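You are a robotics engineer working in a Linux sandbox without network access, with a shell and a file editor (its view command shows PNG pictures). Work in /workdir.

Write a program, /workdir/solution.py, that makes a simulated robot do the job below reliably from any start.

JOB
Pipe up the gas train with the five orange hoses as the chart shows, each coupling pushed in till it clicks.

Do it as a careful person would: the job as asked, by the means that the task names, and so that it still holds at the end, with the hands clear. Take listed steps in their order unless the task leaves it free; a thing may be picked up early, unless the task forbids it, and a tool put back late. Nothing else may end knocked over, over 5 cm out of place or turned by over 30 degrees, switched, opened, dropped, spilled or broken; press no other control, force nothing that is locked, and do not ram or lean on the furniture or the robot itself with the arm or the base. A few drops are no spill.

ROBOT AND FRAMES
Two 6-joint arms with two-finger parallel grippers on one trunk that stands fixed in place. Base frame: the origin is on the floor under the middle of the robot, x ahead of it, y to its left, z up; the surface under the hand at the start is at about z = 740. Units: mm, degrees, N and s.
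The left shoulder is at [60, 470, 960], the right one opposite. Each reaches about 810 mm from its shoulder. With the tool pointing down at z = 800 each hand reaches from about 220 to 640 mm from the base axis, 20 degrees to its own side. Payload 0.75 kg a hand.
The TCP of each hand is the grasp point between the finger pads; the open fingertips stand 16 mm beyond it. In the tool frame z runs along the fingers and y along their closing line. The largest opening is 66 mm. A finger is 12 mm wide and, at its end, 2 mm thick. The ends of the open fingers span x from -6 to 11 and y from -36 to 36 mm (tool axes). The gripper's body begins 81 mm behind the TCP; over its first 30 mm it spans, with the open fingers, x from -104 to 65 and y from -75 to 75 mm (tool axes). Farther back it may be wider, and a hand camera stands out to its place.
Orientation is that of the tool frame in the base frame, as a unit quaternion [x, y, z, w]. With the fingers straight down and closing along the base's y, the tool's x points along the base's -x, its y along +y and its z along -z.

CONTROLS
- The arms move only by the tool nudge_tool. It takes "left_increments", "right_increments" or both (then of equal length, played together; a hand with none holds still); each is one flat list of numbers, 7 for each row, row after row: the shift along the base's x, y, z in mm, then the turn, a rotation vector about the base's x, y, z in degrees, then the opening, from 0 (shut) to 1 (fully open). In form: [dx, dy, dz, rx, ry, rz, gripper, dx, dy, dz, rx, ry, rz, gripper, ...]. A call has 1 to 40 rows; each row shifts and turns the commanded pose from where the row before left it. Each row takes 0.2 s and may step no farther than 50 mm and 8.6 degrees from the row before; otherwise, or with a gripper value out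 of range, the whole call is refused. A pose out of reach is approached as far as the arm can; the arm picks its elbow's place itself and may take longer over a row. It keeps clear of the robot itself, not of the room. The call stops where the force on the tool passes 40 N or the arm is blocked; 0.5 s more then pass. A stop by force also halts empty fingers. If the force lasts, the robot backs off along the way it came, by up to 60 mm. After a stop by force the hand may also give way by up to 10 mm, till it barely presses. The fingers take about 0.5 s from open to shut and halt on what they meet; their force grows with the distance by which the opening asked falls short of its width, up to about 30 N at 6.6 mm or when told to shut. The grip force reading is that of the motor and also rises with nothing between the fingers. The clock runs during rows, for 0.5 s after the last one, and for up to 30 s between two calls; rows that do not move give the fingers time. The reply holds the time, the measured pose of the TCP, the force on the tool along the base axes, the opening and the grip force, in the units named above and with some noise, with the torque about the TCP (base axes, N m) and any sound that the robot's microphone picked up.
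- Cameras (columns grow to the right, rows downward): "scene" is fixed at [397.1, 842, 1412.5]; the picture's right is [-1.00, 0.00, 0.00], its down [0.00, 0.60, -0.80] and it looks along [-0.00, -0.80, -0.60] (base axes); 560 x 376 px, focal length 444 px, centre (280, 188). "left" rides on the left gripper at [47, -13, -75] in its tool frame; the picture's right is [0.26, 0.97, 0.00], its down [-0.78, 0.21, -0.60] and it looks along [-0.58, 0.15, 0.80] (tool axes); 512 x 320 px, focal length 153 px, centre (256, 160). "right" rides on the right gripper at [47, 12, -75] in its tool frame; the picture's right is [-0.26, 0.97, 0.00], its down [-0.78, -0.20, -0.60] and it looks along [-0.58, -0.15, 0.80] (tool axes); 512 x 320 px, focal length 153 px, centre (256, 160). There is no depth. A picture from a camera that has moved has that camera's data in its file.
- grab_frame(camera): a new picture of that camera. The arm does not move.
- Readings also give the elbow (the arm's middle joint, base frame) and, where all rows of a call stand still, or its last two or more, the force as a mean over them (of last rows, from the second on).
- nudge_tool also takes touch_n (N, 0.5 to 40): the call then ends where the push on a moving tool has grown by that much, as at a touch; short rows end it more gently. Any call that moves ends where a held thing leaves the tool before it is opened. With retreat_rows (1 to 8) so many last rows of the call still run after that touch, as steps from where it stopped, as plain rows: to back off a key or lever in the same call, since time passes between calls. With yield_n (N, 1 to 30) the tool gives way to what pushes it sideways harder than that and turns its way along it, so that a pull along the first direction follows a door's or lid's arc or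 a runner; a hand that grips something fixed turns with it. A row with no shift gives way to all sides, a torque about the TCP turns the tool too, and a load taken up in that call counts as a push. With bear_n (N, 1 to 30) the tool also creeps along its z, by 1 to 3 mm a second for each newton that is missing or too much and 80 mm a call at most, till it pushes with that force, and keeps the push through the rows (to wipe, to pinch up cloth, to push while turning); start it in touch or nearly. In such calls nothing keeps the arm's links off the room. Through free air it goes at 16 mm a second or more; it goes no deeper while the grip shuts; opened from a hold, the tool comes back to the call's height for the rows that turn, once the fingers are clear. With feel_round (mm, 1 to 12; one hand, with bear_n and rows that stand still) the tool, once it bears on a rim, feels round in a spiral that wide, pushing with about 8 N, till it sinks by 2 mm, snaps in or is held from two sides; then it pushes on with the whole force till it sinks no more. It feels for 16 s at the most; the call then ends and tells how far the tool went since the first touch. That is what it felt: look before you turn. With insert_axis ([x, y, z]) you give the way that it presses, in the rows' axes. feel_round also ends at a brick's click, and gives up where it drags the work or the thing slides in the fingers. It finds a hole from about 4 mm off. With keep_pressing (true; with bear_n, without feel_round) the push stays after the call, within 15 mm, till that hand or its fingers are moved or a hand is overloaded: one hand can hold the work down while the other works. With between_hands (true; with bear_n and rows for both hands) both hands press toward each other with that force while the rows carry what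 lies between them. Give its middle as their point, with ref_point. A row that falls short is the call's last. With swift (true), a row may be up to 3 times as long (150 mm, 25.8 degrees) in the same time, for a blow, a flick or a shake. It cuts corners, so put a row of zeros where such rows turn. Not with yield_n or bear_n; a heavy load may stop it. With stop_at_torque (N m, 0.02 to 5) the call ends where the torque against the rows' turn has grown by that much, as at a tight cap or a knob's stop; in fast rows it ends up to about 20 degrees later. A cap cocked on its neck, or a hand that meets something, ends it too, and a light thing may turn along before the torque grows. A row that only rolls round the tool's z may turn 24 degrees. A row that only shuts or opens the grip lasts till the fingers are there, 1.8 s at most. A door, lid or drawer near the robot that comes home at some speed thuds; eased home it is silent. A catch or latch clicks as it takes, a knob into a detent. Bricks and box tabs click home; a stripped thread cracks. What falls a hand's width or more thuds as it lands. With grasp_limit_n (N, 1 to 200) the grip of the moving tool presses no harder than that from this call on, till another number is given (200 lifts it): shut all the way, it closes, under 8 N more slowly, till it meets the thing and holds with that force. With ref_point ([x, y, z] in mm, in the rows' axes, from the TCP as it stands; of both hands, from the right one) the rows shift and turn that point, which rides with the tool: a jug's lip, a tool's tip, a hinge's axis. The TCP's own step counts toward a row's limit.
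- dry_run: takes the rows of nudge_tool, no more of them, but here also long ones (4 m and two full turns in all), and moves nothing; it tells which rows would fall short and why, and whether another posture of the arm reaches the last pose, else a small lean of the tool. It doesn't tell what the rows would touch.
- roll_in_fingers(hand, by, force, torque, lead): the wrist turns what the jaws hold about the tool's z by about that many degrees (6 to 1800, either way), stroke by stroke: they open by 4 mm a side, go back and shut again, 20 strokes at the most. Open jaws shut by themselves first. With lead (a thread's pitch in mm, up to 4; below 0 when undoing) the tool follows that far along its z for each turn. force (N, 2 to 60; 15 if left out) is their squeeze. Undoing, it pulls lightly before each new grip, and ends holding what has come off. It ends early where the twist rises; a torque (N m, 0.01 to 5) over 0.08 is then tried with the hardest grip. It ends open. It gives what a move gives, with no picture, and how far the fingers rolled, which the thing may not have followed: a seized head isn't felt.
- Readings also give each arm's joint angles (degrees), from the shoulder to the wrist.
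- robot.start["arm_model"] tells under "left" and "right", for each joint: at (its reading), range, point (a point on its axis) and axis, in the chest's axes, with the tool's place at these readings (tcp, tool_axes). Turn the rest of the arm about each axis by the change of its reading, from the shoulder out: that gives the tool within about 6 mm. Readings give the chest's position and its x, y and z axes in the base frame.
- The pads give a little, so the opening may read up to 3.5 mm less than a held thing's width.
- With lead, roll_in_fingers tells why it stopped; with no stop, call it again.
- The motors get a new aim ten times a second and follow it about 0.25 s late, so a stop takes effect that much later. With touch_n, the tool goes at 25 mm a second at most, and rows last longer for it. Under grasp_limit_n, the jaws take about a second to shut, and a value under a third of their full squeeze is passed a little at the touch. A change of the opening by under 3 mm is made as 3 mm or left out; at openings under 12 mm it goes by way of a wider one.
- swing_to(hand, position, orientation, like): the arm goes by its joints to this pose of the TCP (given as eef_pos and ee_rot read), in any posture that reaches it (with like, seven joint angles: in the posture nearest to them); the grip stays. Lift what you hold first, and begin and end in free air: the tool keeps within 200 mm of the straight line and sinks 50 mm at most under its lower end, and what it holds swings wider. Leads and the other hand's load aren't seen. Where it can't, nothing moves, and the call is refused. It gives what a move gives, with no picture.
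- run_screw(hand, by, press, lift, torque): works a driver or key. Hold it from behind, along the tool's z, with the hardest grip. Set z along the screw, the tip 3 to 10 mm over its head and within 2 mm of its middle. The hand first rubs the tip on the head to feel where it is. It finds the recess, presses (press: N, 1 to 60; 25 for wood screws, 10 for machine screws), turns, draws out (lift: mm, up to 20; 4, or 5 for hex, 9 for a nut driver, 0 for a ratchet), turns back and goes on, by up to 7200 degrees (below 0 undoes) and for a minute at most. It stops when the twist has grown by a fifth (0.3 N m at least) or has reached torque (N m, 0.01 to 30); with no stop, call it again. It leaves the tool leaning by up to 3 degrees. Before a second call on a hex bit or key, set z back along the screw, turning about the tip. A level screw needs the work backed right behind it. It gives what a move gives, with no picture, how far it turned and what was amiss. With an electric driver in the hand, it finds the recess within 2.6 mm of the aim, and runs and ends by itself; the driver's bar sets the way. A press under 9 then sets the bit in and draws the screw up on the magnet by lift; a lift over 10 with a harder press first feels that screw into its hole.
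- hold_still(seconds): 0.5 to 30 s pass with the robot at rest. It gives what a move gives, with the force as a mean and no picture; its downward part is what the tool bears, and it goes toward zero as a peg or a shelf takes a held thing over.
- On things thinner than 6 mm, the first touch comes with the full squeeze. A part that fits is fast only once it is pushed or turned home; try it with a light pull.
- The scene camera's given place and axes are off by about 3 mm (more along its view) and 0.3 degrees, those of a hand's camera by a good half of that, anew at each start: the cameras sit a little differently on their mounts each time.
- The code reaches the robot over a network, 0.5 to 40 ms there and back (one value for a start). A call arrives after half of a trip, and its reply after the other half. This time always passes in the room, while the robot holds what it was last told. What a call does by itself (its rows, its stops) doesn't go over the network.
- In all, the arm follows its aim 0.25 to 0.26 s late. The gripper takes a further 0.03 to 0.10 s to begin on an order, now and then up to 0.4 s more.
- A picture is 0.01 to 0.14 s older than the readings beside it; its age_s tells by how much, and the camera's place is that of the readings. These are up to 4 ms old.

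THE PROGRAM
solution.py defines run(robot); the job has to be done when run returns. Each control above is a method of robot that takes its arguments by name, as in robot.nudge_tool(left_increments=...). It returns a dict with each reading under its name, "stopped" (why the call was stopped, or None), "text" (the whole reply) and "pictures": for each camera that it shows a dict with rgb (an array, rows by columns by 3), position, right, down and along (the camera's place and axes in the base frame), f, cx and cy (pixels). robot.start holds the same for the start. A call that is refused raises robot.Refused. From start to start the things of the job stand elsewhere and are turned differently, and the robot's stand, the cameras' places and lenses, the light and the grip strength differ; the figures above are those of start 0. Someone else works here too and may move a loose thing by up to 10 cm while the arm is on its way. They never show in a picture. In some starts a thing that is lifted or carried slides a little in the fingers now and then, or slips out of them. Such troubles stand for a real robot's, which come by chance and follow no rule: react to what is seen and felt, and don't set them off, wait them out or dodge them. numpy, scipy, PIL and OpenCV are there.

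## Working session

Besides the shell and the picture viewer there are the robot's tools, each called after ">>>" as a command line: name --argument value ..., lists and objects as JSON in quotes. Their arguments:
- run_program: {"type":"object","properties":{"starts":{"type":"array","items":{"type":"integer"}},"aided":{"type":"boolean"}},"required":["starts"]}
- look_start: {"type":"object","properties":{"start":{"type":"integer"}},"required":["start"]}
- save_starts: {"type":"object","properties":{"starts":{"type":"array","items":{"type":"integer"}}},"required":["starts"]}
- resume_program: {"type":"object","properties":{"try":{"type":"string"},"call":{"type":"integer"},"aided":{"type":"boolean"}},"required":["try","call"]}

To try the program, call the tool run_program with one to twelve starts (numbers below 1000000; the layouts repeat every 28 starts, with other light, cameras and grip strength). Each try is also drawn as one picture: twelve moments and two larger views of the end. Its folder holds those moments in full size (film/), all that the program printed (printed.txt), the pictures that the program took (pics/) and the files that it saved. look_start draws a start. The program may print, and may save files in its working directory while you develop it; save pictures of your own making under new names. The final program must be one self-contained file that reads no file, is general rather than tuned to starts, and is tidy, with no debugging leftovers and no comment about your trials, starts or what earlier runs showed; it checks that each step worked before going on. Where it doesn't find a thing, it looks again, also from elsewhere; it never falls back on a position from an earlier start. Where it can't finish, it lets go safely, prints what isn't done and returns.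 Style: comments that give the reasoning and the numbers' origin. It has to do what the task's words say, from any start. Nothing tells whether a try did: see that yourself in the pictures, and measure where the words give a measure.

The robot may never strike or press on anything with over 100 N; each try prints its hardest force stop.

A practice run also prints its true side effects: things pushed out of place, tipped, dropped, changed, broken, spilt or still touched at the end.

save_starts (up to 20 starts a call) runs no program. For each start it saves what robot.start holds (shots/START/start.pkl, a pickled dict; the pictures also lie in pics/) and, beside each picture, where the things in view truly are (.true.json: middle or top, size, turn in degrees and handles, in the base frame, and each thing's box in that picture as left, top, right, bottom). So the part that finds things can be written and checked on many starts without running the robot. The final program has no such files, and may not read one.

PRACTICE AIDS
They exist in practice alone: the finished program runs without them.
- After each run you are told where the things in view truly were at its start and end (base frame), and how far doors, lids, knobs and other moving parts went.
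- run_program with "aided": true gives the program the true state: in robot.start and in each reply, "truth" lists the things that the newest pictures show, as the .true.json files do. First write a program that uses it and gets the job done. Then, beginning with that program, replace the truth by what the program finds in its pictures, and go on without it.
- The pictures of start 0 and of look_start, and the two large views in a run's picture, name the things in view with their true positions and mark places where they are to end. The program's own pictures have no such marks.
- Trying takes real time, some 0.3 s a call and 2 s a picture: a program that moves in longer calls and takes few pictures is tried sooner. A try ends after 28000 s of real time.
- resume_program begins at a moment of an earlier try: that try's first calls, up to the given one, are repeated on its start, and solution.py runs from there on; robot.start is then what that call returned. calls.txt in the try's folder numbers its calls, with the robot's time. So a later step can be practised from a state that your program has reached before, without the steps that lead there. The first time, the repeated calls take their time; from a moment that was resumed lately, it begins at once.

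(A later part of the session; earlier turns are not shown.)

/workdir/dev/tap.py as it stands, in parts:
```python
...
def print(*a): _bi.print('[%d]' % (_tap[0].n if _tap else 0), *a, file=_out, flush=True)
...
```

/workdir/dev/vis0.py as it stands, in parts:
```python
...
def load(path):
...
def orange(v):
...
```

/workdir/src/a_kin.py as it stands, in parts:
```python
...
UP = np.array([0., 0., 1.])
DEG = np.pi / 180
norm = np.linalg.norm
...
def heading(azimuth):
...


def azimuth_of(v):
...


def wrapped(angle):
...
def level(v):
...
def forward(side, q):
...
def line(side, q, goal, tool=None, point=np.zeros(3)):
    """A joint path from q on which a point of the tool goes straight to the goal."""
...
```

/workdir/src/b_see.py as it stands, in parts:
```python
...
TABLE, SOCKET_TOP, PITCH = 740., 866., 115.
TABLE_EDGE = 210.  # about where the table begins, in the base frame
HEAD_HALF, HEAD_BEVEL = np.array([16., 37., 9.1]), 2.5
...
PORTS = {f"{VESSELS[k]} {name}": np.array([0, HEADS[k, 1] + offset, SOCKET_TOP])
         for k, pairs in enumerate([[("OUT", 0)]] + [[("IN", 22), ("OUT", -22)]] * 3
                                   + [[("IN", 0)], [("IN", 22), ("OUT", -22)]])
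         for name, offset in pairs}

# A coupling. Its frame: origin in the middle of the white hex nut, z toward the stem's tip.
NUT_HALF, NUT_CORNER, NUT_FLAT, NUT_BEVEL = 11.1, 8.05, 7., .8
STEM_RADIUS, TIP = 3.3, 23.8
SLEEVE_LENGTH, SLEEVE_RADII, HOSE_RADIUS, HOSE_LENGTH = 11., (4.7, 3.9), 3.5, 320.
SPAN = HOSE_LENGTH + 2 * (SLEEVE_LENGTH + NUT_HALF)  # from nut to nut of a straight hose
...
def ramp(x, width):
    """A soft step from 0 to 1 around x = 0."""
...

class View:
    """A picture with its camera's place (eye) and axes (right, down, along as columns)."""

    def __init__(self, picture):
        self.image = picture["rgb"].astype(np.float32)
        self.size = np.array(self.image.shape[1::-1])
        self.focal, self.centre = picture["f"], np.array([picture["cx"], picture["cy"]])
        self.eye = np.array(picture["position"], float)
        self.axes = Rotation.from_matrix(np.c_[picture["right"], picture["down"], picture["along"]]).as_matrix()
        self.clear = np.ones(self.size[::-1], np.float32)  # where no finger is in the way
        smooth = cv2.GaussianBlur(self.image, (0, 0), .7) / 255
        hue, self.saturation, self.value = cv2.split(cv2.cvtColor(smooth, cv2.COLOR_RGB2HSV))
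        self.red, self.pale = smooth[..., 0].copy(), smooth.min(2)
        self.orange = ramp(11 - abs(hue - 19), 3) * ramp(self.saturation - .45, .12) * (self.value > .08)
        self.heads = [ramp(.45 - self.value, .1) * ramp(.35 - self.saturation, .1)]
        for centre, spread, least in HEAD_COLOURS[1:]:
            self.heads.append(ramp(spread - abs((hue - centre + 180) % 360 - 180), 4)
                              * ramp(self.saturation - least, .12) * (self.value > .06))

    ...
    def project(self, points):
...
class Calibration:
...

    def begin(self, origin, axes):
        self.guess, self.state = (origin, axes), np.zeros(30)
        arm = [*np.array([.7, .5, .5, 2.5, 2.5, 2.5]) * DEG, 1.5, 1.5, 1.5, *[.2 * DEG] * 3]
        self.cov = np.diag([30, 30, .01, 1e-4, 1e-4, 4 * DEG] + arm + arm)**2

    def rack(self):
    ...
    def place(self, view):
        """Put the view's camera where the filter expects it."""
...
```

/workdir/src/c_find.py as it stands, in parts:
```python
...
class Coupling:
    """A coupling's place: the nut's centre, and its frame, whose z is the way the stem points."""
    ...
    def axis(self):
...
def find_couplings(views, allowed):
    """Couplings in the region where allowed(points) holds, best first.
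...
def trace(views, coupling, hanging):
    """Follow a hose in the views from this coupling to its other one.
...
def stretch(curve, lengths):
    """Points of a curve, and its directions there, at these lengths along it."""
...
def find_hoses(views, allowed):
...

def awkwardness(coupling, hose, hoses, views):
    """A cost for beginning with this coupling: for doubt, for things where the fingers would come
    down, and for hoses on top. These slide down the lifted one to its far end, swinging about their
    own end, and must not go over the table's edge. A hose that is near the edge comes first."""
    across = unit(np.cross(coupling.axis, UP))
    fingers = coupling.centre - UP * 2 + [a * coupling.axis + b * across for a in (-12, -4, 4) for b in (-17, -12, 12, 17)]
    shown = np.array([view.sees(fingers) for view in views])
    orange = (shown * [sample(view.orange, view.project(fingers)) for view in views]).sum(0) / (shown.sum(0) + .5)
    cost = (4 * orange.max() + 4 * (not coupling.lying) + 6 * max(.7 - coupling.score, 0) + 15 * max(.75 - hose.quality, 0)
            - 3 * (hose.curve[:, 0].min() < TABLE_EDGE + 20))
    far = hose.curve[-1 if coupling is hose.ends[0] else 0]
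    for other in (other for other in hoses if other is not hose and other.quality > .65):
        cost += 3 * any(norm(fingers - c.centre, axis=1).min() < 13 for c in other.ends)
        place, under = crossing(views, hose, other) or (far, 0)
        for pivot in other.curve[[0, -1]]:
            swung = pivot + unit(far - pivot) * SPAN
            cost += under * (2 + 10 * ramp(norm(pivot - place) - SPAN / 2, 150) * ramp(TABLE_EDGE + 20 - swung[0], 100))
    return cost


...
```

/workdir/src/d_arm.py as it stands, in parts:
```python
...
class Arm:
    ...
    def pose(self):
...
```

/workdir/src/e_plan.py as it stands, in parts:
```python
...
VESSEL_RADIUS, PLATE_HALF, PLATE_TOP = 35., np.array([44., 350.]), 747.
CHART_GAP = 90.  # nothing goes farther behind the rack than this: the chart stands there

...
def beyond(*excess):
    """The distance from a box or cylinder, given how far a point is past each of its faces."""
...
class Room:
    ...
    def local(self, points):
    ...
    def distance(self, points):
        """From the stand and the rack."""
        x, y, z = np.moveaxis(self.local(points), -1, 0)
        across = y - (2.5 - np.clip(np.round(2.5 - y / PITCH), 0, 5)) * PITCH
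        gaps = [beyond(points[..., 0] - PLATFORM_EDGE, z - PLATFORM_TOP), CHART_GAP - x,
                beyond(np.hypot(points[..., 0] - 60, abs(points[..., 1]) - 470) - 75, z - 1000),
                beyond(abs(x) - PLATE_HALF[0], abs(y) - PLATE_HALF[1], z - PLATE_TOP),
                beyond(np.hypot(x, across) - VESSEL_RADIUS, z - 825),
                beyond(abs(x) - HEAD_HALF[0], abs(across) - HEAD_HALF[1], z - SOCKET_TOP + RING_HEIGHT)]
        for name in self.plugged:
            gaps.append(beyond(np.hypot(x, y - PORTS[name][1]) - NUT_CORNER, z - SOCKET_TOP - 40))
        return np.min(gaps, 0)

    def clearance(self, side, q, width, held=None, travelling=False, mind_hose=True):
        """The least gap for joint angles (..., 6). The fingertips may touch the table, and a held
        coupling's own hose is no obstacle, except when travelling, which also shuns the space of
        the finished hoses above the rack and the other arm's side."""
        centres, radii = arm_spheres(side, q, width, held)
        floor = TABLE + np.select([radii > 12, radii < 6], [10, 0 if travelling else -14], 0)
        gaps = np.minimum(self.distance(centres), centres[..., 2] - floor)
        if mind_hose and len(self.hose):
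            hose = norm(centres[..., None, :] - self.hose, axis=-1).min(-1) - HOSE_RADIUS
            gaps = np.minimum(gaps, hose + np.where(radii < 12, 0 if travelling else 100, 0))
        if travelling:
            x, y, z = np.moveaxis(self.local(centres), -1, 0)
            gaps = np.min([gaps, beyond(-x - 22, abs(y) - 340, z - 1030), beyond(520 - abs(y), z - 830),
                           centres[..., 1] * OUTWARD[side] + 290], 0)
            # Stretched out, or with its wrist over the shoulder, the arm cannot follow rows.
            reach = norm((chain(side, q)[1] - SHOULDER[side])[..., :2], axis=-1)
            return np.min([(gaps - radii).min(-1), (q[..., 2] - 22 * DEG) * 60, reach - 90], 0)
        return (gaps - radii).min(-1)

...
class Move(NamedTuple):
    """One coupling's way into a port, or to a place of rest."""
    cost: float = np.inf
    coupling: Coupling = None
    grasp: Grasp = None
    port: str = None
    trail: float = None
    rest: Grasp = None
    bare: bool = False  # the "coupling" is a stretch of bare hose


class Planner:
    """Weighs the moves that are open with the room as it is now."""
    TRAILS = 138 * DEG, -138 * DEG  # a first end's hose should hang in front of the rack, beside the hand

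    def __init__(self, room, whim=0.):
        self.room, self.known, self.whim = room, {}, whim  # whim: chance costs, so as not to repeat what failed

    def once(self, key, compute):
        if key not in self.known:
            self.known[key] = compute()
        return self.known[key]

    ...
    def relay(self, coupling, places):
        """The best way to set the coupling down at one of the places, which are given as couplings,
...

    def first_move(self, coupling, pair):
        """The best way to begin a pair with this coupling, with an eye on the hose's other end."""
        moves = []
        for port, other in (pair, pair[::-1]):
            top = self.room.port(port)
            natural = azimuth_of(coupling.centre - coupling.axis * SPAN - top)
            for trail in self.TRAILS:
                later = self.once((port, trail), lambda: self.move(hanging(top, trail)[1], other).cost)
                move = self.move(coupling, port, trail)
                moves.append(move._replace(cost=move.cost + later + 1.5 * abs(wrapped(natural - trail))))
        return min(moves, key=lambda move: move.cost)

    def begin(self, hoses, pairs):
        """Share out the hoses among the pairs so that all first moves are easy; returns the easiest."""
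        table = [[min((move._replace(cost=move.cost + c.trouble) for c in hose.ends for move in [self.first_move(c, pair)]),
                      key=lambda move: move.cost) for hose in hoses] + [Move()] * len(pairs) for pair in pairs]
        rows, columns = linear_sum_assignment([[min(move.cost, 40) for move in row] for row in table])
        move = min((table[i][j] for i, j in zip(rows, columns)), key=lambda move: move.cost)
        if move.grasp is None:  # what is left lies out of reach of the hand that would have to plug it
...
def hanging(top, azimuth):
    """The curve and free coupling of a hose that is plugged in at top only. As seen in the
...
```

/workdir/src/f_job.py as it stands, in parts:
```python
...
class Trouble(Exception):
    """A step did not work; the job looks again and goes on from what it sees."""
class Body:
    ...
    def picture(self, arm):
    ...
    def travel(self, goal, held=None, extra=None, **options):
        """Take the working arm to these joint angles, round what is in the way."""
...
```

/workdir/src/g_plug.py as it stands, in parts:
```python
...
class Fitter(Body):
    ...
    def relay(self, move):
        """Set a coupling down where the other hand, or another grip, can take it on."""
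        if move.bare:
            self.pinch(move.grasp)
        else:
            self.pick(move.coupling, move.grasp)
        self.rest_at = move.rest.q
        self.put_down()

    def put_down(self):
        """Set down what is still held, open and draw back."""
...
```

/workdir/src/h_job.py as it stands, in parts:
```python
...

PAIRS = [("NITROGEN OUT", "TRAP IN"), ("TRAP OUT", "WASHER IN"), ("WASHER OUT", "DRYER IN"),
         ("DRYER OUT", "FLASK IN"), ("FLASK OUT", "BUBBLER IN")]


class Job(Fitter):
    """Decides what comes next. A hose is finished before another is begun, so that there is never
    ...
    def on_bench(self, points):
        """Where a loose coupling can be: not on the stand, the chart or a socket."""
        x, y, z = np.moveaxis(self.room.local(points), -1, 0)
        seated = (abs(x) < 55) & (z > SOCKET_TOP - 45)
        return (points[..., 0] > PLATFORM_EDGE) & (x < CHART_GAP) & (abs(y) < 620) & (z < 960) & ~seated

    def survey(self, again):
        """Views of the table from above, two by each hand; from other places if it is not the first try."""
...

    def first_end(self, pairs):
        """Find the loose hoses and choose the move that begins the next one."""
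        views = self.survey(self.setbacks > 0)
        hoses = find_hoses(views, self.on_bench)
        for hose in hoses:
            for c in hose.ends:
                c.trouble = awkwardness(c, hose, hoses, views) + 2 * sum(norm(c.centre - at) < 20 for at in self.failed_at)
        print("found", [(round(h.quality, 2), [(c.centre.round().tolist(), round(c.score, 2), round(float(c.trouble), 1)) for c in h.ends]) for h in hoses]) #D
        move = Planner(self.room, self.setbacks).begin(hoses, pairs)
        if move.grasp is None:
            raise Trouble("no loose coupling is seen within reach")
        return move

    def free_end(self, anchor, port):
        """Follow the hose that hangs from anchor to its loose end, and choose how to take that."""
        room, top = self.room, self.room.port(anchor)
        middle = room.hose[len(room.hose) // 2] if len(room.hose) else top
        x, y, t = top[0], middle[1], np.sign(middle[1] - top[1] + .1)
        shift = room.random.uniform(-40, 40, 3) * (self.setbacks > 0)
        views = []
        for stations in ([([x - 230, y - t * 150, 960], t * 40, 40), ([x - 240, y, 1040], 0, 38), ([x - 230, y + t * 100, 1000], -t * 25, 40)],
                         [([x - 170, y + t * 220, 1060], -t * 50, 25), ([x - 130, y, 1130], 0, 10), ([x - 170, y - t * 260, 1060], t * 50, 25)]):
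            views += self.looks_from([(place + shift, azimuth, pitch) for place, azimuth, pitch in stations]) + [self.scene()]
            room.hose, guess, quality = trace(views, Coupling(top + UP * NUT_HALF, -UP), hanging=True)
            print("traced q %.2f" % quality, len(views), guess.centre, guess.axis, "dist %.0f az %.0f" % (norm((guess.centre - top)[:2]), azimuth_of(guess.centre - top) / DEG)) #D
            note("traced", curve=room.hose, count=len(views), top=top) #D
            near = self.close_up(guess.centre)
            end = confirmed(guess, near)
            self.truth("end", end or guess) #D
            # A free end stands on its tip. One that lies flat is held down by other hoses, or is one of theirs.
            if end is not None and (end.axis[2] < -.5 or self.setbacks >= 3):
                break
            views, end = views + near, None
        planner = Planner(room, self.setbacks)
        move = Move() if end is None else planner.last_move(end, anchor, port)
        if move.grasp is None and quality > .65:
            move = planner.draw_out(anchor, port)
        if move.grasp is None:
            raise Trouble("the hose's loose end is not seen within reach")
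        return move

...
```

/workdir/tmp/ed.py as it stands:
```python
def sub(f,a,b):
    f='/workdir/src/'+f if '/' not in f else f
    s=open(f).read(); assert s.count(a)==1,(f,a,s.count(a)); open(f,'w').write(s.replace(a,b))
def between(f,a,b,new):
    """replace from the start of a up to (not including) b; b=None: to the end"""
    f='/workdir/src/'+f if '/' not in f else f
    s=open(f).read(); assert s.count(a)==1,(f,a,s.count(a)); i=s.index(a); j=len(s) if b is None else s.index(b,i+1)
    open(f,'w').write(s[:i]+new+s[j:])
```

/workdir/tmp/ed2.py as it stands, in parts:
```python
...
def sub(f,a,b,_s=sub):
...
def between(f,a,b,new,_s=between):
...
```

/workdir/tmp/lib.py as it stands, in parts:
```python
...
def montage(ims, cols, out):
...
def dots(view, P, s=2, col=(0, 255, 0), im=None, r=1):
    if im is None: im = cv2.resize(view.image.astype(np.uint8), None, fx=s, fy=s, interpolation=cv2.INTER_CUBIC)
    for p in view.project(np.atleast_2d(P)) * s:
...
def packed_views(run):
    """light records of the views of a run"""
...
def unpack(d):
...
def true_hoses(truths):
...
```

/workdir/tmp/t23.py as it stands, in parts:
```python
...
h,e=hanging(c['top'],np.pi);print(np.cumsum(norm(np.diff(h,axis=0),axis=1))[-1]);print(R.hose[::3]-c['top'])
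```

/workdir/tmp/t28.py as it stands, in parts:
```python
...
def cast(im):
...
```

```bash
cd /workdir && cp -r src bak_024 && cat tmp/mksv.py tmp/t18.py; ls -la tmp/*.pkl; head -30 tmp/t20.py tmp/t21.py tmp/t22.py | cut -c1-200; cat tmp/ed2.py
```

```text
exec(open('/workdir/tmp/lib.py').read())
import re
S=[]
for d in sorted(glob.glob('/workdir/runs/0[2-9]*_start*')):
    run=os.path.basename(d)
    if run<'022' or not os.path.exists(d+'/log.pkl'): continue
    V=packed_views(run);txt=open(d+'/out.txt').read()
    for k,n in enumerate(int(a) for a in re.findall(r'\[(\d+)\] found',txt)):
        vs=[v for v in V if v['n']<=n][-4:];H=true_hoses([v['truth'] for v in vs])
        H=[h for h in H if h['centre'][2]<850]
        for v in vs: v.pop('before',None)
        if k==0 or (max(h['top_z'] for h in H)>750 if H else 0): S.append(dict(run=run,n=n,k=k,views=vs,hoses=H))
pickle.dump(S,open('/workdir/tmp/sv.pkl','wb'));print(len(S),[(s['run'][2:],s['k']) for s in S])
exec(open('/workdir/tmp/lib.py').read())
W0,W1,W2=map(float,sys.argv[2:5])
S=pickle.load(open('/workdir/tmp/sv.pkl','rb'));out={}
cache='/workdir/tmp/cs%s.pkl'%sys.argv[1];CS=pickle.load(open(cache,'rb')) if os.path.exists(cache) else {}
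for i,s in enumerate(S):
    if i%2!=int(sys.argv[1]): continue
    vs=[unpack(d) for d in s['views']];o,A=vs[-1].rack
    def ob(p):
        x,y,z=np.moveaxis((p-o)@A,-1,0);return (p[...,0]>185)&(x<90)&(abs(y)<620)&(z<960)&~((abs(x)<45)&(z>866))
    key=s['run'],s['n']
    if key not in CS: CS[key]=[c for c in find_couplings(vs,ob) if c.score>.3]
    out[i]=[((c.centre,c.axis,c.score),cur,(e.centre,e.axis,e.score),q) for c in CS[key] for cur,e,q in [trace(vs,c,False)]]
pickle.dump(out,open('/workdir/tmp/r%s.pkl'%sys.argv[1],'wb'));pickle.dump(CS,open(cache,'wb'))
-rw-r--r-- 1 agent agent     29659 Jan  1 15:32 tmp/cs0.pkl
-rw-r--r-- 1 agent agent     30280 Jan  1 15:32 tmp/cs1.pkl
-rw-r--r-- 1 agent agent 207615292 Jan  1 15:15 tmp/ds.pkl
-rw-r--r-- 1 agent agent    107400 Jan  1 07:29 tmp/fits.pkl
-rw-r--r-- 1 agent agent 141103990 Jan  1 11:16 tmp/held.pkl
-rw-r--r-- 1 agent agent     10815 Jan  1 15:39 tmp/q0.pkl
-rw-r--r-- 1 agent agent     10899 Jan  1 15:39 tmp/q1.pkl
-rw-r--r-- 1 agent agent    161337 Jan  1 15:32 tmp/r0.pkl
-rw-r--r-- 1 agent agent    164950 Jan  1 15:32 tmp/r1.pkl
-rw-r--r-- 1 agent agent      1690 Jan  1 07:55 tmp/racks.pkl
-rw-r--r-- 1 agent agent  40571950 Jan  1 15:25 tmp/sv.pkl
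==> tmp/t20.py <==
exec(open('/workdir/tmp/lib.py').read())
S=pickle.load(open('/workdir/tmp/sv.pkl','rb'));R={**pickle.load(open('/workdir/tmp/r0.pkl','rb')),**pickle.load(open('/workdir/tmp/r1.pkl','rb'))}
ims=[];cols=[(0,255,0),(255,0,255),(0,255,255),(255,255,0),(0,0,255),(255,255,255),(0,0,0)]
for i in map(int,sys.argv[1:]):
    vs=[unpack(d) for d in S[i]['views']]
    for v in (vs[1],vs[3]):
        im=cv2.resize(v.image.astype(np.uint8),None,fx=2.2,fy=2.2,interpolation=cv2.INTER_CUBIC)
        for k,(c,cur,e,q) in enumerate(R[i]):
            if q>.6: dots(v,cur,2.2,cols[k%7],im)
        ims.append(im[:300,100:1030])
montage(ims,2,'/workdir/tmp/a.png')

==> tmp/t21.py <==
exec(open('/workdir/tmp/lib.py').read())
PAD=float(sys.argv[1])
S=pickle.load(open('/workdir/tmp/sv.pkl','rb'));R={**pickle.load(open('/workdir/tmp/r0.pkl','rb')),**pickle.load(open('/workdir/tmp/r1.pkl','rb'))}
for i,s in enumerate(S):
    if s['k']: continue
    vs=[unpack(d) for d in s['views']];H=[]
    for c,cur,e,q in R[i]:
        if q>.6 and not any(norm(h[0][-1]-c[0])<30 for h in H):
            h=min(((norm(np.array(x['centre'])-c[0]),h) for h in s['hoses'] for x in h['ends']),key=lambda t:t[0])[1];H.append((cur,h))
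    for (a,ha),(b,hb) in combinations(H,2):
        DBG=[];u=lies_under(vs,a,b)
        d=norm(a[:,None,:2]-b[:,:2],axis=2);ia,ib=np.unravel_index(d.argmin(),d.shape)
        if d.min()<9: print(s['run'][2:],'at',ia,ib,'under %.2f'%u,'true top',ha['top_z'],hb['top_z'],'OK' if u*(hb['top_z']-ha['top_z'])>0 else 'BAD',DBG)

==> tmp/t22.py <==
exec(open('/workdir/tmp/lib.py').read())
S=pickle.load(open('/workdir/tmp/sv.pkl','rb'))
for s in S:
    if (s['run'][4:],s['k']) not in [('start13',2),('start13',3),('start10',0),('start8',0),('start14',0),('start11',0),('start5',0),('start12',0)]: continue
    vs=[unpack(d) for d in s['views']];o,A=vs[-1].rack
    def ob(p):
        x,y,z=np.moveaxis((p-o)@A,-1,0);return (p[...,0]>185)&(x<90)&(abs(y)<620)&(z<960)&~((abs(x)<45)&(z>866))
    t=time.time();H=find_hoses(vs,ob);print(s['run'],s['k'],'%.1f'%(time.time()-t))
    for h in H:
        tz=min(((norm(np.array(x['centre'])-h.ends[0].centre),g['top_z']) for g in s['hoses'] for x in g['ends']))[1]
        print('   q%.2f top %d'%(h.quality,tz),[(c.centre.round().astype(int).tolist(),round(float(awkwardness(c,h,H,vs)),1)) for c in h.ends])
exec(open('/workdir/tmp/ed.py').read())
def sub(f,a,b,_s=sub):
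    try:_s(f,a,b)
    except AssertionError as e: print('FAIL',e)
def between(f,a,b,new,_s=between):
    try:_s(f,a,b,new)
    except (AssertionError,ValueError) as e: print('FAIL',f,a,e)
```

```bash
cd /workdir && sed -i "s/if run<'022'/if run<'023'/; s/if k==0 or (max(h\['top_z'\] for h in H)>750 if H else 0)/if H and k<4/" tmp/mksv.py && python tmp/mksv.py | cut -c1-100 && cat > tmp/t29.py <<'E'
exec(open('/workdir/tmp/lib.py').read())
# survey regression: couplings found against truth
S=pickle.load(open('/workdir/tmp/sv.pkl','rb'));part=int(sys.argv[1]);tot=np.zeros(4);sc=[]
if len(sys.argv)>2: exec(open(sys.argv[2]).read())
for i,s in enumerate(S):
    if i%2!=part: continue
    vs=[unpack(d) for d in s['views']];o,A=vs[-1].rack
    def ob(p):
        x,y,z=np.moveaxis((p-o)@A,-1,0);return (p[...,0]>185)&(x<90)&(abs(y)<620)&(z<960)&~((abs(x)<55)&(z>821))
    C=[c for c in find_couplings(vs,ob) if c.score>.3]
    T=[np.array(e['centre']) for h in s['hoses'] for e in h['ends']]
    miss=[t.astype(int).tolist() for t in T if not any(norm(c.centre-t)<14 for c in C)]
    false=[(c.centre.astype(int).tolist(),round(float(c.score),2)) for c in C if not any(norm(c.centre-t)<14 for t in T)]
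    sc+=[c.score for c in C if any(norm(c.centre-t)<14 for t in T)]
    lost=sum(all(np.int32(e['centre']).tolist() in miss for e in h['ends']) for h in s['hoses'])
    tot+=len(T),len(miss),len(false),lost
    if lost or len(miss)>1: print(s['run'],s['k'],'miss',miss,'false',false)
print('true, missed, false, lost hoses',tot,'score pct',np.percentile(sc,[2,10,50]))
E
time (python tmp/t29.py 0 > tmp/o0 & python tmp/t29.py 1 > tmp/o1; wait); cat tmp/o0 tmp/o1
```

```text
92 [('3_start0', 0), ('3_start0', 1), ('3_start0', 2), ('3_start0', 3), ('3_start10', 0), ('3_start1
023_start10 0 miss [[221, -78, 747], [407, -108, 748]] false [([338, -305, 761], 0.66)]
023_start3 1 miss [[214, -128, 747], [378, 99, 747]] false []
023_start8 1 miss [[334, 121, 747], [363, 120, 747], [617, -136, 751], [483, 260, 747]] false [([348, 118, 746], 0.89), ([378, 118, 746], 0.85), ([497, 257, 747], 0.82)]
true, missed, false, lost hoses [293.  17.  35.   1.] score pct [0.43 0.56 0.81]
023_start3 0 miss [[214, -128, 747], [378, 99, 747]] false []
023_start8 0 miss [[334, 121, 747], [481, 52, 755], [363, 120, 747], [617, -136, 751], [483, 260, 747]] false [([348, 119, 746], 0.9), ([497, 257, 747], 0.86), ([378, 118, 746], 0.84), ([501, 50, 755], 0.34)]
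024_start20 0 miss [[303, 378, 747], [393, 29, 747]] false []
024_start21 0 miss [[524, 63, 759], [419, 280, 747]] false []
024_start21 2 miss [[501, -184, 747], [375, -521, 747]] false []
true, missed, false, lost hoses [368.  25.  32.   2.] score pct [0.43 0.56 0.8 ]
real	1m54.135s
user	3m43.631s
sys	0m0.879s
```

```bash
cd /workdir && cat > tmp/t26.py <<'E'
exec(open('/workdir/tmp/lib.py').read())
S=pickle.load(open('/workdir/tmp/sv.pkl','rb'))
s=[s for s in S if s['run']=='024_start21' and s['k']==2][0]
ims=[]
for d in s['views']:
    v=unpack(d);T=np.array([e['centre'] for h in s['hoses'] for e in h['ends']],float)
    im=cv2.resize(v.image.astype(np.uint8),None,fx=1.5,fy=1.5,interpolation=cv2.INTER_CUBIC)
    for p in v.project(T)*1.5: cv2.circle(im,(int(p[0]),int(p[1])),14,(0,255,0),1)
    ims.append(im[:330])
montage(ims,2,'/workdir/tmp/a.png')
E
python tmp/t26.py
```

```text
(no output)
```

View /workdir/tmp/a.png

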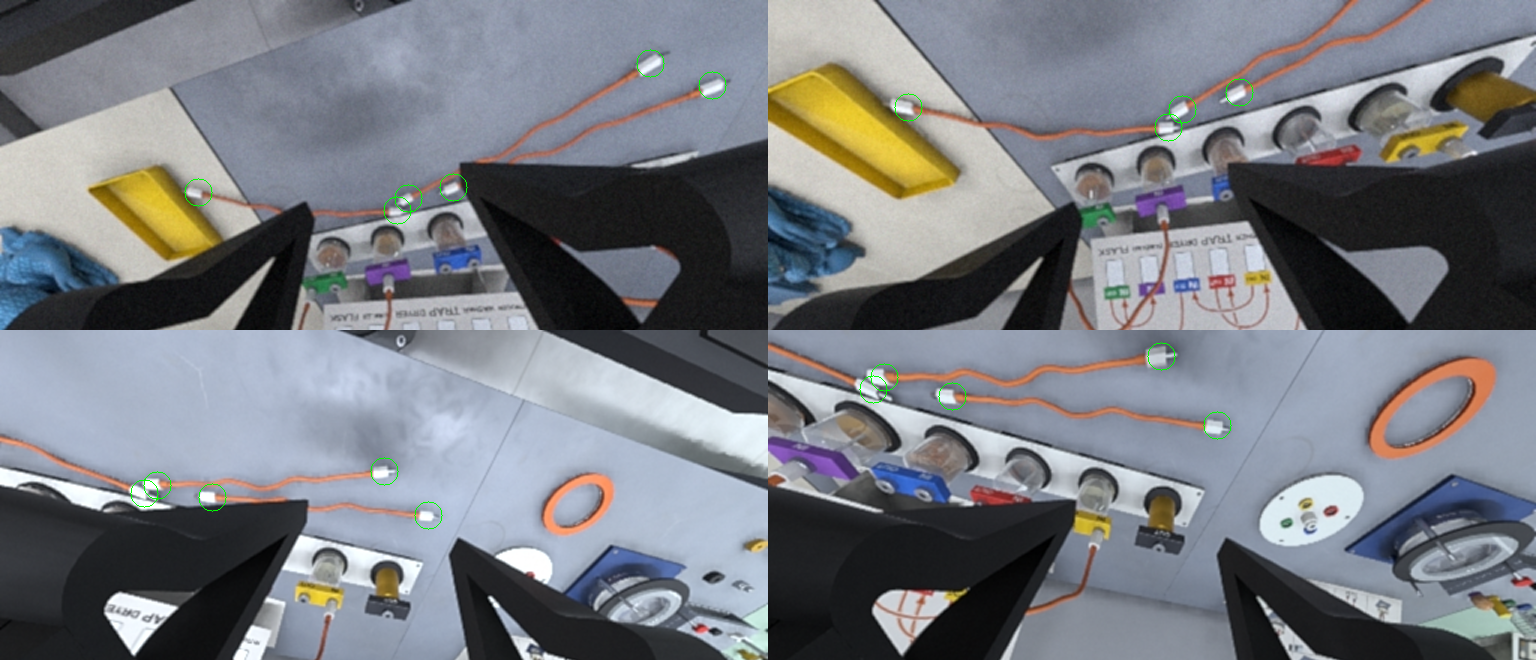

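```bash
cd /workdir && cat > tmp/e1.py <<'E'
exec(open('/workdir/tmp/ed2.py').read())
sub('src/b_see.py','''class View:
    """A picture''','''def balanced(rgb):
    """The picture without its camera's colour cast. Most of the room is grey, and on average
    shows with 2 per cent more red and blue than green."""
    pixels = cv2.resize(rgb, None, fx=.25, fy=.25, interpolation=cv2.INTER_AREA).reshape(-1, 3).astype(np.float32)
    pixels = np.vstack([pixels[(pixels.min(1) > 70) & (pixels.max(1) < 245)], np.ones(3)])
    gains = np.clip([1.02, 1, 1.02] / np.median(pixels / pixels[:, 1:2], 0), .85, 1.15)
    return (rgb * gains).astype(np.float32)


class View:
    """A picture''')
sub('src/b_see.py','self.image = picture["rgb"].astype(np.float32)','self.image = balanced(picture["rgb"])')
E
python tmp/e1.py; sed -i 's/v.image.astype(np.uint8)/np.clip(v.image,0,255).astype(np.uint8)/; s/view.image.astype(np.uint8)/np.clip(view.image,0,255).astype(np.uint8)/' tmp/lib.py; time (python tmp/t29.py 0 > tmp/o0 & python tmp/t29.py 1 > tmp/o1; wait); cat tmp/o0 tmp/o1
```

```text
023_start8 1 miss [[334, 121, 747], [363, 120, 747], [617, -136, 751], [483, 260, 747]] false [([348, 118, 746], 0.89), ([378, 118, 746], 0.85), ([497, 257, 747], 0.8)]
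true, missed, false, lost hoses [293.  12.  34.   1.] score pct [0.47 0.59 0.83]
023_start8 0 miss [[334, 121, 747], [481, 52, 755], [363, 120, 747], [617, -136, 751], [483, 260, 747]] false [([348, 118, 747], 0.9), ([497, 257, 747], 0.86), ([378, 118, 746], 0.84), ([501, 51, 754], 0.36)]
true, missed, false, lost hoses [368.  18.  30.   1.] score pct [0.46 0.59 0.83]
real	1m59.691s
user	3m53.309s
sys	0m0.901s
```

```bash
cd /workdir && cat > tmp/t30.py <<'E'
exec(open('/workdir/tmp/lib.py').read())
for run in ['024_start15','024_start16','024_start18','024_start19','024_start23','024_start25']:
    V=packed_views(run);H=true_hoses([v['truth'] for v in V[-5:]]);o,A=V[-1]['rack']
    c=np.mean([e['centre'] for h in H for e in h['ends']],0)
    print(run,[(np.ptp([e['centre'][1] for e in h['ends']]).astype(int).item() if h['ends'] else 0,int(h['top_z']),np.int32([np.min(h['corners'],0)[0]-c[0],np.max(h['corners'],0)[0]-c[0]]).tolist()) for h in H])
print(H[0])
E
python tmp/t30.py
```

```text
024_start15 [(207, 1003, [-1, 0]), (186, 1013, [-2, 0]), (158, 1025, [-2, 5]), (137, 1027, [-2, 3]), (185, 1007, [-6, 1])]
024_start16 [(186, 1013, [0, 1]), (137, 1031, [-3, 2]), (208, 1003, [-1, 0]), (186, 1011, [-3, 1]), (160, 1024, [0, 0])]
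024_start18 [(160, 1023, [0, 2]), (137, 1031, [-4, 2]), (185, 1013, [0, 0]), (186, 1013, [0, 0]), (208, 1003, [-1, 0])]
024_start19 [(185, 1013, [-1, 1]), (138, 1030, [-4, 0]), (208, 1002, [-1, 0]), (187, 1013, [0, 0]), (160, 1023, [0, 2])]
024_start23 [(159, 1024, [0, 2]), (136, 1022, [-39, 2]), (207, 998, [0, 0]), (186, 1009, [0, 1]), (186, 1014, [-1, 0])]
024_start25 [(160, 1023, [-1, 3]), (185, 1013, [0, 0]), (207, 1002, [0, 0]), (138, 1030, [-3, 1]), (186, 1013, [-1, 0])]
{'name': 'gas hose', 'centre': [560.0, 21.0, 968.0], 'corners': [[555.0, 105.0, 906.0], [554.0, -55.0, 906.0], [555.0, -56.0, 898.0], [558.0, 104.0, 928.0]], 'top_z': 1023.0, 'ends': [{'name': 'hose coupling', 'centre': [555.0, 105.0, 877.0], 'size': [16.0, 14.0, 47.0], 'yaw': 50.0, 'tilt': 1, 'foot_top_z': [853.0, 900.0]}, {'name': 'hose coupling', 'centre': [555.0, -55.0, 877.0], 'size': [16.0, 14.0, 47.0], 'yaw': 41.0, 'tilt': 1, 'foot_top_z': [853.0, 900.0]}]}
```

```bash
cd /workdir && cat >> tmp/t25.py <<'E'
print()
for r in sorted(same,key=lambda r:-abs(wrapped((r[6]-r[4])*DEG)))[:14]: print(r)
print()
for r in sorted(same,key=lambda r:r[8]*np.sign(r[4]))[:10]: print(r)
E
python tmp/t25.py | tail -26
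```

```text
('023_start11', '380', 'BUBBLER IN', 'left', -138, -96, 144, 135, 443, -40, -122, '0.89')
('022_start3', '833', 'FLASK IN', 'right', 138, 6, 61, 386, 301, 10, 64, '0.53')
('024_start17', '557', 'DRYER OUT', 'left', -138, -96, 161, 194, 428, -19, -147, '0.94')
('023_start8', '332', 'WASHER IN', 'left', -138, -53, -85, 281, 11, -40, -125, '0.91')
('022_start1', '491', 'DRYER OUT', 'left', -138, -84, -180, 64, 364, -10, -126, '0.88')
('023_start6', '513', 'DRYER OUT', 'left', -138, -73, -96, 90, 275, -20, -142, '0.86')
('024_start21', '222', 'NITROGEN OUT', 'left', -138, -66, -96, 392, -62, -40, -128, '0.91')
('024_start23', '445', 'WASHER OUT', 'left', -138, -79, -96, 361, 5, -20, -134, '0.94')
('022_start5', '422', 'NITROGEN OUT', 'left', -138, -73, -99, 341, 28, -40, -105, '0.93')
('023_start0', '502', 'NITROGEN OUT', 'left', -138, -90, -100, 415, -45, -40, -142, '0.97')
('023_start2', '441', 'FLASK IN', 'right', 138, 72, 101, 293, -40, 20, 127, '0.87')
('023_start7', '443', 'NITROGEN OUT', 'left', -138, -90, -101, 424, -52, -40, -132, '0.73')
('024_start18', '434', 'NITROGEN OUT', 'left', -138, -84, -102, 331, 40, -40, -126, '0.81')
('022_start0', '832', 'DRYER OUT', 'right', 138, 79, 103, 252, -118, 40, 115, '0.94')

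('023_start11', '380', 'BUBBLER IN', 'left', -138, -96, 144, 135, 443, -40, -122, '0.89')
('024_start17', '557', 'DRYER OUT', 'left', -138, -96, 161, 194, 428, -19, -147, '0.94')
('022_start1', '491', 'DRYER OUT', 'left', -138, -84, -180, 64, 364, -10, -126, '0.88')
('024_start17', '441', 'NITROGEN OUT', 'left', 138, 79, 128, 74, -306, 50, 123, '0.94')
('024_start23', '240', 'DRYER OUT', 'left', -138, -101, -162, 209, 300, -70, -143, '0.91')
('022_start5', '332', 'BUBBLER IN', 'right', -138, -79, -152, 167, 286, -41, -124, '0.71')
('023_start10', '28', 'DRYER IN', 'right', 138, 73, 126, 101, -283, 40, 115, '0.98')
('024_start20', '255', 'NITROGEN OUT', 'left', 138, 84, 161, 245, -282, 40, 130, '0.74')
('024_start19', '393', 'DRYER IN', 'right', 138, 79, 140, 136, -277, 20, 113, '0.87')
('023_start6', '513', 'DRYER OUT', 'left', -138, -73, -96, 90, 275, -20, -142, '0.86')
```

```bash
cd /workdir && cat > tmp/t31.py <<'E'
exec(open('/workdir/tmp/lib.py').read())
S=pickle.load(open('/workdir/tmp/sv.pkl','rb'));part=int(sys.argv[1])
for i,s in enumerate(S):
    if i%2!=part: continue
    vs=[unpack(d) for d in s['views']];o,A=vs[-1].rack
    def ob(p):
        x,y,z=np.moveaxis((p-o)@A,-1,0);return (p[...,0]>185)&(x<90)&(abs(y)<620)&(z<960)&~((abs(x)<55)&(z>821))
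    T=[np.array(e['centre']) for h in s['hoses'] for e in h['ends']]
    for c in find_couplings(vs,ob):
        if c.score>.3:
            true=any(norm(c.centre-t)<16 for t in T)
            far=(c.centre-level(c.axis)*SPAN*.6-o)@A
            if not true or far[0]>0:
                q=trace(vs,c,False)[2];cur,e,q2=trace(vs,c,True)
                print(s['run'],s['k'],'TRUE' if true else 'false',((c.centre-o)@A).round(),c.axis.round(1),'%.2f far x %.0f q %.2f %.2f'%(c.score,far[0],q,q2),((e.centre-o)@A).round())
E
time (python tmp/t31.py 0 > tmp/o0 & python tmp/t31.py 1 > tmp/o1; wait); cat tmp/o0 tmp/o1 | sort -k1,2 | cut -c3-130
```

```text
3_start0 3 false [ -68. -181.  936.] [-1.  -0.  -0.3] 0.43 far x 150 q 0.70 0.68 [ 169. -154.  727.]
3_start12 0 false [-158.  368.  760.] [ 0.4  0.9 -0.2] 0.65 far x -242 q 0.90 0.76 [-285.   34.  745.]
3_start12 3 false [  48. -288.  827.] [-0.3  0.2 -0.9] 0.31 far x 230 q 0.86 0.74 [ 303. -257.  839.]
3_start13 2 false [ 73.  24. 817.] [-0.9  0.3  0.1] 0.33 far x 279 q 0.51 0.54 [348. 110. 808.]
3_start13 3 false [ 69. 159. 867.] [1.  0.1 0.3] 0.32 far x -149 q 0.17 0.61 [-135.  189.  856.]
3_start14 2 false [ 50. 126. 817.] [-0.3 -0.1 -0.9] 0.33 far x 263 q 0.35 0.61 [245. 245. 833.]
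3_start14 3 false [ 51. 127. 816.] [-0.4 -0.2 -0.9] 0.40 far x 242 q 0.36 0.60 [297. 185. 824.]
3_start2 1 false [-45.  45. 959.] [ 1.  -0.2 -0. ] 0.36 far x -258 q 0.26 0.60 [-124.  111.  824.]
3_start2 1 false [-84.  53. 950.] [-1.   0.2  0.1] 0.37 far x 130 q 0.84 0.61 [191.   2. 855.]
3_start2 2 false [ 70.  18. 869.] [ 0.9 -0.3  0.2] 0.45 far x -137 q 0.20 0.53 [-157.   67.  852.]
3_start2 2 false [-79.  50. 942.] [-0.9  0.1 -0.4] 0.44 far x 138 q 0.84 0.72 [197. 170. 844.]
3_start2 3 false [  66. -159.  869.] [1.  0.2 0.2] 0.31 far x -146 q 0.17 0.59 [  46. -164.  833.]
3_start2 3 false [ 48.  28. 830.] [-0.1  0.2 -1. ] 0.35 far x 174 q 0.38 0.65 [ 47. 155. 830.]
3_start2 3 false [ 72.  26. 870.] [0.9 0.2 0.3] 0.38 far x -144 q 0.20 0.54 [-127.  -18.  869.]
3_start3 2 false [-225. -322.  762.] [ 0.  -1.  -0.1] 0.43 far x -235 q 0.84 0.62 [-245.   26.  772.]
3_start7 1 false [-129. -311.  761.] [-0.1 -1.  -0.1] 0.64 far x -109 q 0.95 0.93 [-121.    9.  812.]
3_start7 2 false [  52. -181.  832.] [ 0. -0. -1.] 0.31 far x -12 q 0.71 0.65 [ -64. -170.  837.]
3_start7 2 false [-73. -58. 936.] [-0.6 -0.2 -0.8] 0.38 far x 132 q 0.43 0.62 [145.  13. 745.]
3_start7 3 false [-91. -60. 954.] [-0.9 -0.3 -0.4] 0.51 far x 116 q 0.84 0.62 [150.   2. 748.]
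3_start8 0 false [-67. 143. 755.] [ 0.7  0.7 -0. ] 0.36 far x -228 q 0.93 0.85 [-186. -137.  796.]
3_start8 2 false [-65. 173. 929.] [-0.8  0.3 -0.5] 0.40 far x 137 q 0.71 0.61 [173.  95. 736.]
3_start8 3 false [-85. 179. 946.] [-0.9  0.3 -0.3] 0.40 far x 122 q 0.78 0.62 [122. 102. 763.]
3_start9 1 false [ -67. -180.  928.] [-0.1 -0.  -1. ] 0.31 far x 138 q 0.29 0.60 [ 184. -178.  849.]
3_start9 2 false [ -68. -180.  930.] [ 0.1 -0.  -1. ] 0.30 far x -263 q 0.67 0.60 [ 191. -180.  858.]
3_start9 3 false [ -64. -179.  927.] [-0.1 -0.  -1. ] 0.32 far x 149 q 0.42 0.64 [  25. -172.  855.]
3_start9 3 false [-157. -316.  761.] [-0.2 -1.   0.1] 0.51 far x -102 q 0.95 0.87 [-68.  20. 761.]
4_start15 1 false [-76.  47. 942.] [-0.7 -0.1 -0.7] 0.41 far x 140 q 0.61 0.73 [ 62. 211. 822.]
4_start15 2 false [ 48. 322. 826.] [-0.4 -0.2 -0.9] 0.32 far x 253 q 0.88 0.73 [290. 466. 753.]
4_start15 2 false [ 50. 213. 831.] [-0.3  0.1 -0.9] 0.32 far x 262 q 0.80 0.74 [274. 233. 846.]
4_start15 2 false [-59.  88. 924.] [-0.1  0.  -1. ] 0.31 far x 157 q 0.36 0.73 [165. 242. 853.]
4_start15 3 false [ 47.  25. 825.] [-0.8  0.1 -0.6] 0.38 far x 265 q 0.65 0.60 [334.  72. 786.]
4_start15 3 false [ 57. 328. 822.] [-0.3 -0.2 -0.9] 0.32 far x 249 q 0.33 0.73 [360. 357. 787.]
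4_start16 1 false [ 78. -17. 809.] [-0.8 -0.4 -0.4] 0.44 far x 278 q 0.60 0.62 [122.   4. 858.]
4_start16 2 false [ 76. -11. 802.] [-1.  -0.1 -0.2] 0.38 far x 293 q 0.61 0.58 [403.  49. 755.]
4_start16 2 false [-140. -325.  761.] [ 0.1 -1.  -0.1] 0.65 far x -155 q 0.95 0.87 [-102.   25.  766.]
4_start16 3 false [ 45. 140. 831.] [-0.3 -0.  -0.9] 0.45 far x 264 q 0.56 0.65 [274.  92. 790.]
4_start16 3 false [-71. -55. 938.] [-0.9 -0.3 -0.2] 0.47 far x 140 q 0.82 0.64 [233.  98. 840.]
4_start17 2 false [ 84.  32. 884.] [-0.2 -1.   0.1] 0.32 far x 126 q 0.25 0.63 [265. 230. 834.]
4_start18 1 false [ 73. 178. 878.] [ 1.  -0.2  0.2] 0.32 far x -141 q 0.20 0.62 [138. 161. 829.]
4_start19 2 false [  69. -195.  871.] [ 0.9 -0.2  0.4] 0.35 far x -143 q 0.22 0.66 [ -67. -154.  841.]
4_start19 3 false [  68. -198.  871.] [ 0.9 -0.4  0.3] 0.33 far x -131 q 0.21 0.64 [ -56. -155.  839.]
4_start22 0 false [-292. -308.  760.] [-0.1 -1.  -0.2] 0.56 far x -259 q 0.82 0.62 [-229.    6.  861.]
4_start22 1 false [ 50. 126. 818.] [-0.3 -0.1 -1. ] 0.36 far x 247 q 0.34 0.62 [157. 238. 866.]
4_start22 3 false [ 54. 126. 814.] [-0.4 -0.4 -0.8] 0.33 far x 211 q 0.19 0.57 [ -3. 204. 842.]
4_start23 1 false [ 48.  21. 829.] [-0.7  0.  -0.7] 0.31 far x 266 q 0.68 0.68 [357.   6. 818.]
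4_start24 0 false [-195. -340.  761.] [-0.  -1.  -0.2] 0.61 far x -183 q 0.90 0.71 [-115.    5.  749.]
4_start24 2 false [ 56.  68. 911.] [-0.3 -1.   0.1] 0.40 far x 120 q 0.78 0.73 [ 42. 312. 828.]
4_start24 3 false [ 54.  69. 912.] [-0.3 -1.   0. ] 0.38 far x 118 q 0.79 0.74 [ 29. 307. 844.]
4_start25 1 false [ -66. -218.  934.] [-0.8  0.5 -0.2] 0.51 far x 115 q 0.83 0.73 [ 232. -360.  852.]
4_start25 2 false [ 45. 185. 827.] [-0.5  0.1 -0.8] 0.30 far x 263 q 0.66 0.63 [268. 128. 736.]
4_start25 3 false [ 81. 181. 800.] [-0.7  0.3 -0.6] 0.32 far x 280 q 0.68 0.62 [151. 159. 738.]
4_start26 0 TRUE [-127.   11.  758.] [-0.6 -0.2 -0.7] 0.51 far x 79 q 0.53 0.67 [139. 136. 758.]
4_start26 1 TRUE [-127.   12.  758.] [-0.6 -0.2 -0.7] 0.47 far x 77 q 0.57 0.78 [-159. -122.  860.]
4_start26 1 false [-82. 165. 949.] [-1.   0.2  0. ] 0.37 far x 131 q 0.72 0.63 [207. 111. 773.]
4_start26 1 false [-87. -61. 950.] [-0.9 -0.2 -0.2] 0.47 far x 126 q 0.82 0.62 [140.   2. 753.]
4_start26 2 TRUE [-127.   12.  758.] [-0.6 -0.3 -0.7] 0.42 far x 75 q 0.56 0.79 [-159. -131.  863.]
4_start26 2 false [  82. -383.  883.] [-0.8 -0.1 -0.6] 0.32 far x 300 q 0.91 0.74 [ 361. -505.  854.]
real	2m36.642s
user	5m0.296s
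sys	0m0.963s
```

```bash
cd /workdir && cat > tmp/e1.py <<'E'
exec(open('/workdir/tmp/ed2.py').read())
sub('src/h_job.py','''PAIRS = [("NITROGEN OUT", "TRAP IN"), ("TRAP OUT", "WASHER IN"), ("WASHER OUT", "DRYER IN"),
         ("DRYER OUT", "FLASK IN"), ("FLASK OUT", "BUBBLER IN")]


''','')
sub('src/b_see.py','''         for name, offset in pairs}
''','''         for name, offset in pairs}
# The hoses as the chart shows them.
PAIRS = [("NITROGEN OUT", "TRAP IN"), ("TRAP OUT", "WASHER IN"), ("WASHER OUT", "DRYER IN"),
         ("DRYER OUT", "FLASK IN"), ("FLASK OUT", "BUBBLER IN")]
''')
sub('src/b_see.py','TABLE_EDGE = 210.  # about where the table begins, in the base frame','TABLE_DEPTH = 345.  # from the rack to the table\'s front edge')
sub('src/e_plan.py','''CHART_GAP =''','''ARCH_FOOT, ARCH_TOP = 936., 1030.  # a finished hose rises straight, then arches over the ports between its own
CHART_GAP =''')
sub('src/e_plan.py','''z - SOCKET_TOP - 40))
''','''z - ARCH_FOOT))
        for pair in PAIRS:
            if self.plugged >= set(pair):  # an arch counts as a wall, since a hand that gets into one is hooked
                low, high = sorted(PORTS[name][1] for name in pair)
                gaps.append(beyond(abs(x) - HOSE_RADIUS, low - y, y - high, ARCH_FOOT - z, z - ARCH_TOP))
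''')
sub('src/e_plan.py','"""From the stand and the rack."""','"""From the stand, the rack and the finished hoses."""')
sub('src/e_plan.py','abs(y) - 340, z - 1030)','abs(y) - 340, z - ARCH_TOP)')
sub('src/e_plan.py','''    TRAILS = 138 * DEG, -138 * DEG  # a first end's hose should hang in front of the rack, beside the hand
''','''    TRAIL = 138 * DEG  # a first end's hose should hang in front of the rack, beside the hand
''')
between('src/e_plan.py','    def first_move(self','    def begin(self','''    def first_move(self, coupling, pair):
        """The best way to begin a pair with this coupling, with an eye on the hose's other end. The hose
        has to hang to the side to which it lies: it cannot swing past the hand, nor past the rack."""
        moves, lie = [], azimuth_of(-coupling.axis)
        trail = np.copysign(self.TRAIL, lie)
        for port, other in (pair, pair[::-1]):
            later = self.once((port, trail), lambda: self.move(hanging(self.room.port(port), trail)[1], other).cost)
            move = self.move(coupling, port, trail)
            moves.append(move._replace(cost=move.cost + later + 4 * np.cos(lie)**2))
        return min(moves, key=lambda move: move.cost)

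    def pull_off(self, coupling, crossing):
        """The best way to draw a hose off the rack, which it crosses at that point, and lay it on the table."""
        ways = [heading(azimuth * DEG) for azimuth in (115, 122, 129, -115, -122, -129)]
        places = [Coupling(crossing * [1, 1, 0] + way * (SPAN + 70) + UP * (TABLE + NUT_FLAT), way) for way in ways]
        return self.relay(coupling, [(place, 3 * norm(place.axis - coupling.axis)) for place in places])._replace(height=200.)

''')
sub('src/e_plan.py','''    bare: bool = False  # the "coupling" is a stretch of bare hose
''','''    bare: bool = False  # the "coupling" is a stretch of bare hose
    height: float = 0.  # how far over the place of rest it has to be carried
''')
sub('src/g_plug.py','''        self.rest_at = move.rest.q
        self.put_down()
''','''        if move.height:
            tcp = forward(self.arm.side, move.rest.q)[0]
            self.arm.move(self.arm.pose()[0] + UP * move.height / 2, pace=25.)
            self.travel(line(self.arm.side, move.rest.q, tcp + UP * move.height)[-1], self.held, pace=25.)
        self.rest_at = move.rest.q
        self.put_down()
''')
sub('src/c_find.py','def awkwardness(coupling, hose, hoses, views):','def awkwardness(coupling, hose, hoses, views, edge):')
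sub('src/c_find.py','''    cost = (4 * orange.max() + 4 * (not coupling.lying) + 6 * max(.7 - coupling.score, 0) + 15 * max(.75 - hose.quality, 0)
            - 3 * (hose.curve[:, 0].min() < TABLE_EDGE + 20))''','''    cost = (4 * orange.max() + 4 * (not coupling.lying) + 8 * (coupling.centre[2] > TABLE + 50) + 6 * max(.7 - coupling.score, 0)
            + 15 * max(.75 - hose.quality, 0) - 3 * (hose.curve[:, 0].min() < edge + 20))''')
sub('src/c_find.py','ramp(TABLE_EDGE + 20 - swung[0], 100)','ramp(edge + 20 - swung[0], 100)')
sub('src/c_find.py',"must not go over the table's edge. A hose that is near the edge comes first.","must not go over the table's edge (its x). A hose that is near it comes first.")
sub('src/h_job.py','(z < 960) & ~seated','(z < 900) & ~seated')
between('src/h_job.py','    def first_end(self','    def free_end(self','''    def first_end(self, pairs):
        """Find the loose hoses and choose the move that begins the next one."""
        views = self.survey(self.setbacks > 0)
        hoses = find_hoses(views, self.on_bench)
        for hose in hoses:
            for c in hose.ends:
                c.trouble = (awkwardness(c, hose, hoses, views, self.calibration.rack()[0][0] - TABLE_DEPTH)
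                             + 2 * sum(norm(c.centre - at) < 20 for at in self.failed_at))
        print("found", [(round(h.quality, 2), [(c.centre.round().tolist(), round(c.score, 2), round(float(c.trouble), 1)) for c in h.ends]) for h in hoses]) #D
        planner = Planner(self.room, self.setbacks)
        move = self.clear_rack(planner, hoses, pairs) if self.setbacks < 4 else Move()
        if move.grasp is None:
            move = planner.begin(hoses, pairs)
        if move.grasp is None:
            raise Trouble("no loose coupling is seen within reach")
        return move

    def clear_rack(self, planner, hoses, pairs):
        """If a hose lies across the rack, it has to come off before finished ones fence it in; and
        before that, whatever lies on its near end has to go to ports well away from it."""
        for hose in hoses:
            c = hose.ends[0]
            near, far = self.room.local(c.centre - np.outer([0, .6 * SPAN], level(c.axis)))
            if c.centre[2] < TABLE + 50 and near[0] < -PLATE_HALF[0] and far[0] > 0:
                share = near[0] / (near[0] - far[0])
                y = near[1] + share * (far[1] - near[1])
                if abs(y) < PLATE_HALF[1]:
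                    on_top = [other for other in hoses if other is not hose and other.quality > .65
                              and norm(stretch(other.curve, np.arange(0, SPAN, 4))[0][:, :2] - c.centre[:2], axis=1).min() < 45]
                    away = [pair for pair in pairs if abs(np.mean([PORTS[name][1] for name in pair]) - y) > 160]
                    print("astride", c.centre, y, len(on_top), away) #D
                    if on_top and away:
                        return planner.begin(on_top, away)
                    return planner.pull_off(c, c.centre - level(c.axis) * share * .6 * SPAN)
        return Move()

''')
E
python tmp/e1.py; grep -n TABLE_EDGE src/*.py; cat tmp/t23.py | head -30
```

```text
exec(open('/workdir/tmp/lib.py').read())
C_=pickle.load(open('/workdir/tmp/ds.pkl','rb'));c=C_[47]
L=loadlog('023_start10'); B={l['n']:l['before'] for l in L if 'call' in l}[91]
st=pickle.load(open('/workdir/shots/10/start.pkl','rb'));C=Calibration(st);C.__dict__.update(B['cal']);R=Room(C);R.__dict__.update(B['room'])
R.hose,g,q=trace([unpack(d) for d in c['far']],Coupling(c['top']+UP*NUT_HALF,-UP),True)
a=list(R.plugged)[0];port=[p for pr in PAIRS if a in pr for p in pr if p!=a][0];t=time.time()
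m=Planner(R,0).draw_out(a,port);print(a,port,c['top'],m.cost,m.grasp and m.grasp.side,m.coupling.centre,m.coupling.axis,m.grasp.q/DEG,m.rest.q/DEG,forward(m.rest.side,m.rest.q)[0],time.time()-t)
h,e=hanging(c['top'],np.pi);print(np.cumsum(norm(np.diff(h,axis=0),axis=1))[-1]);print(R.hose[::3]-c['top'])
```

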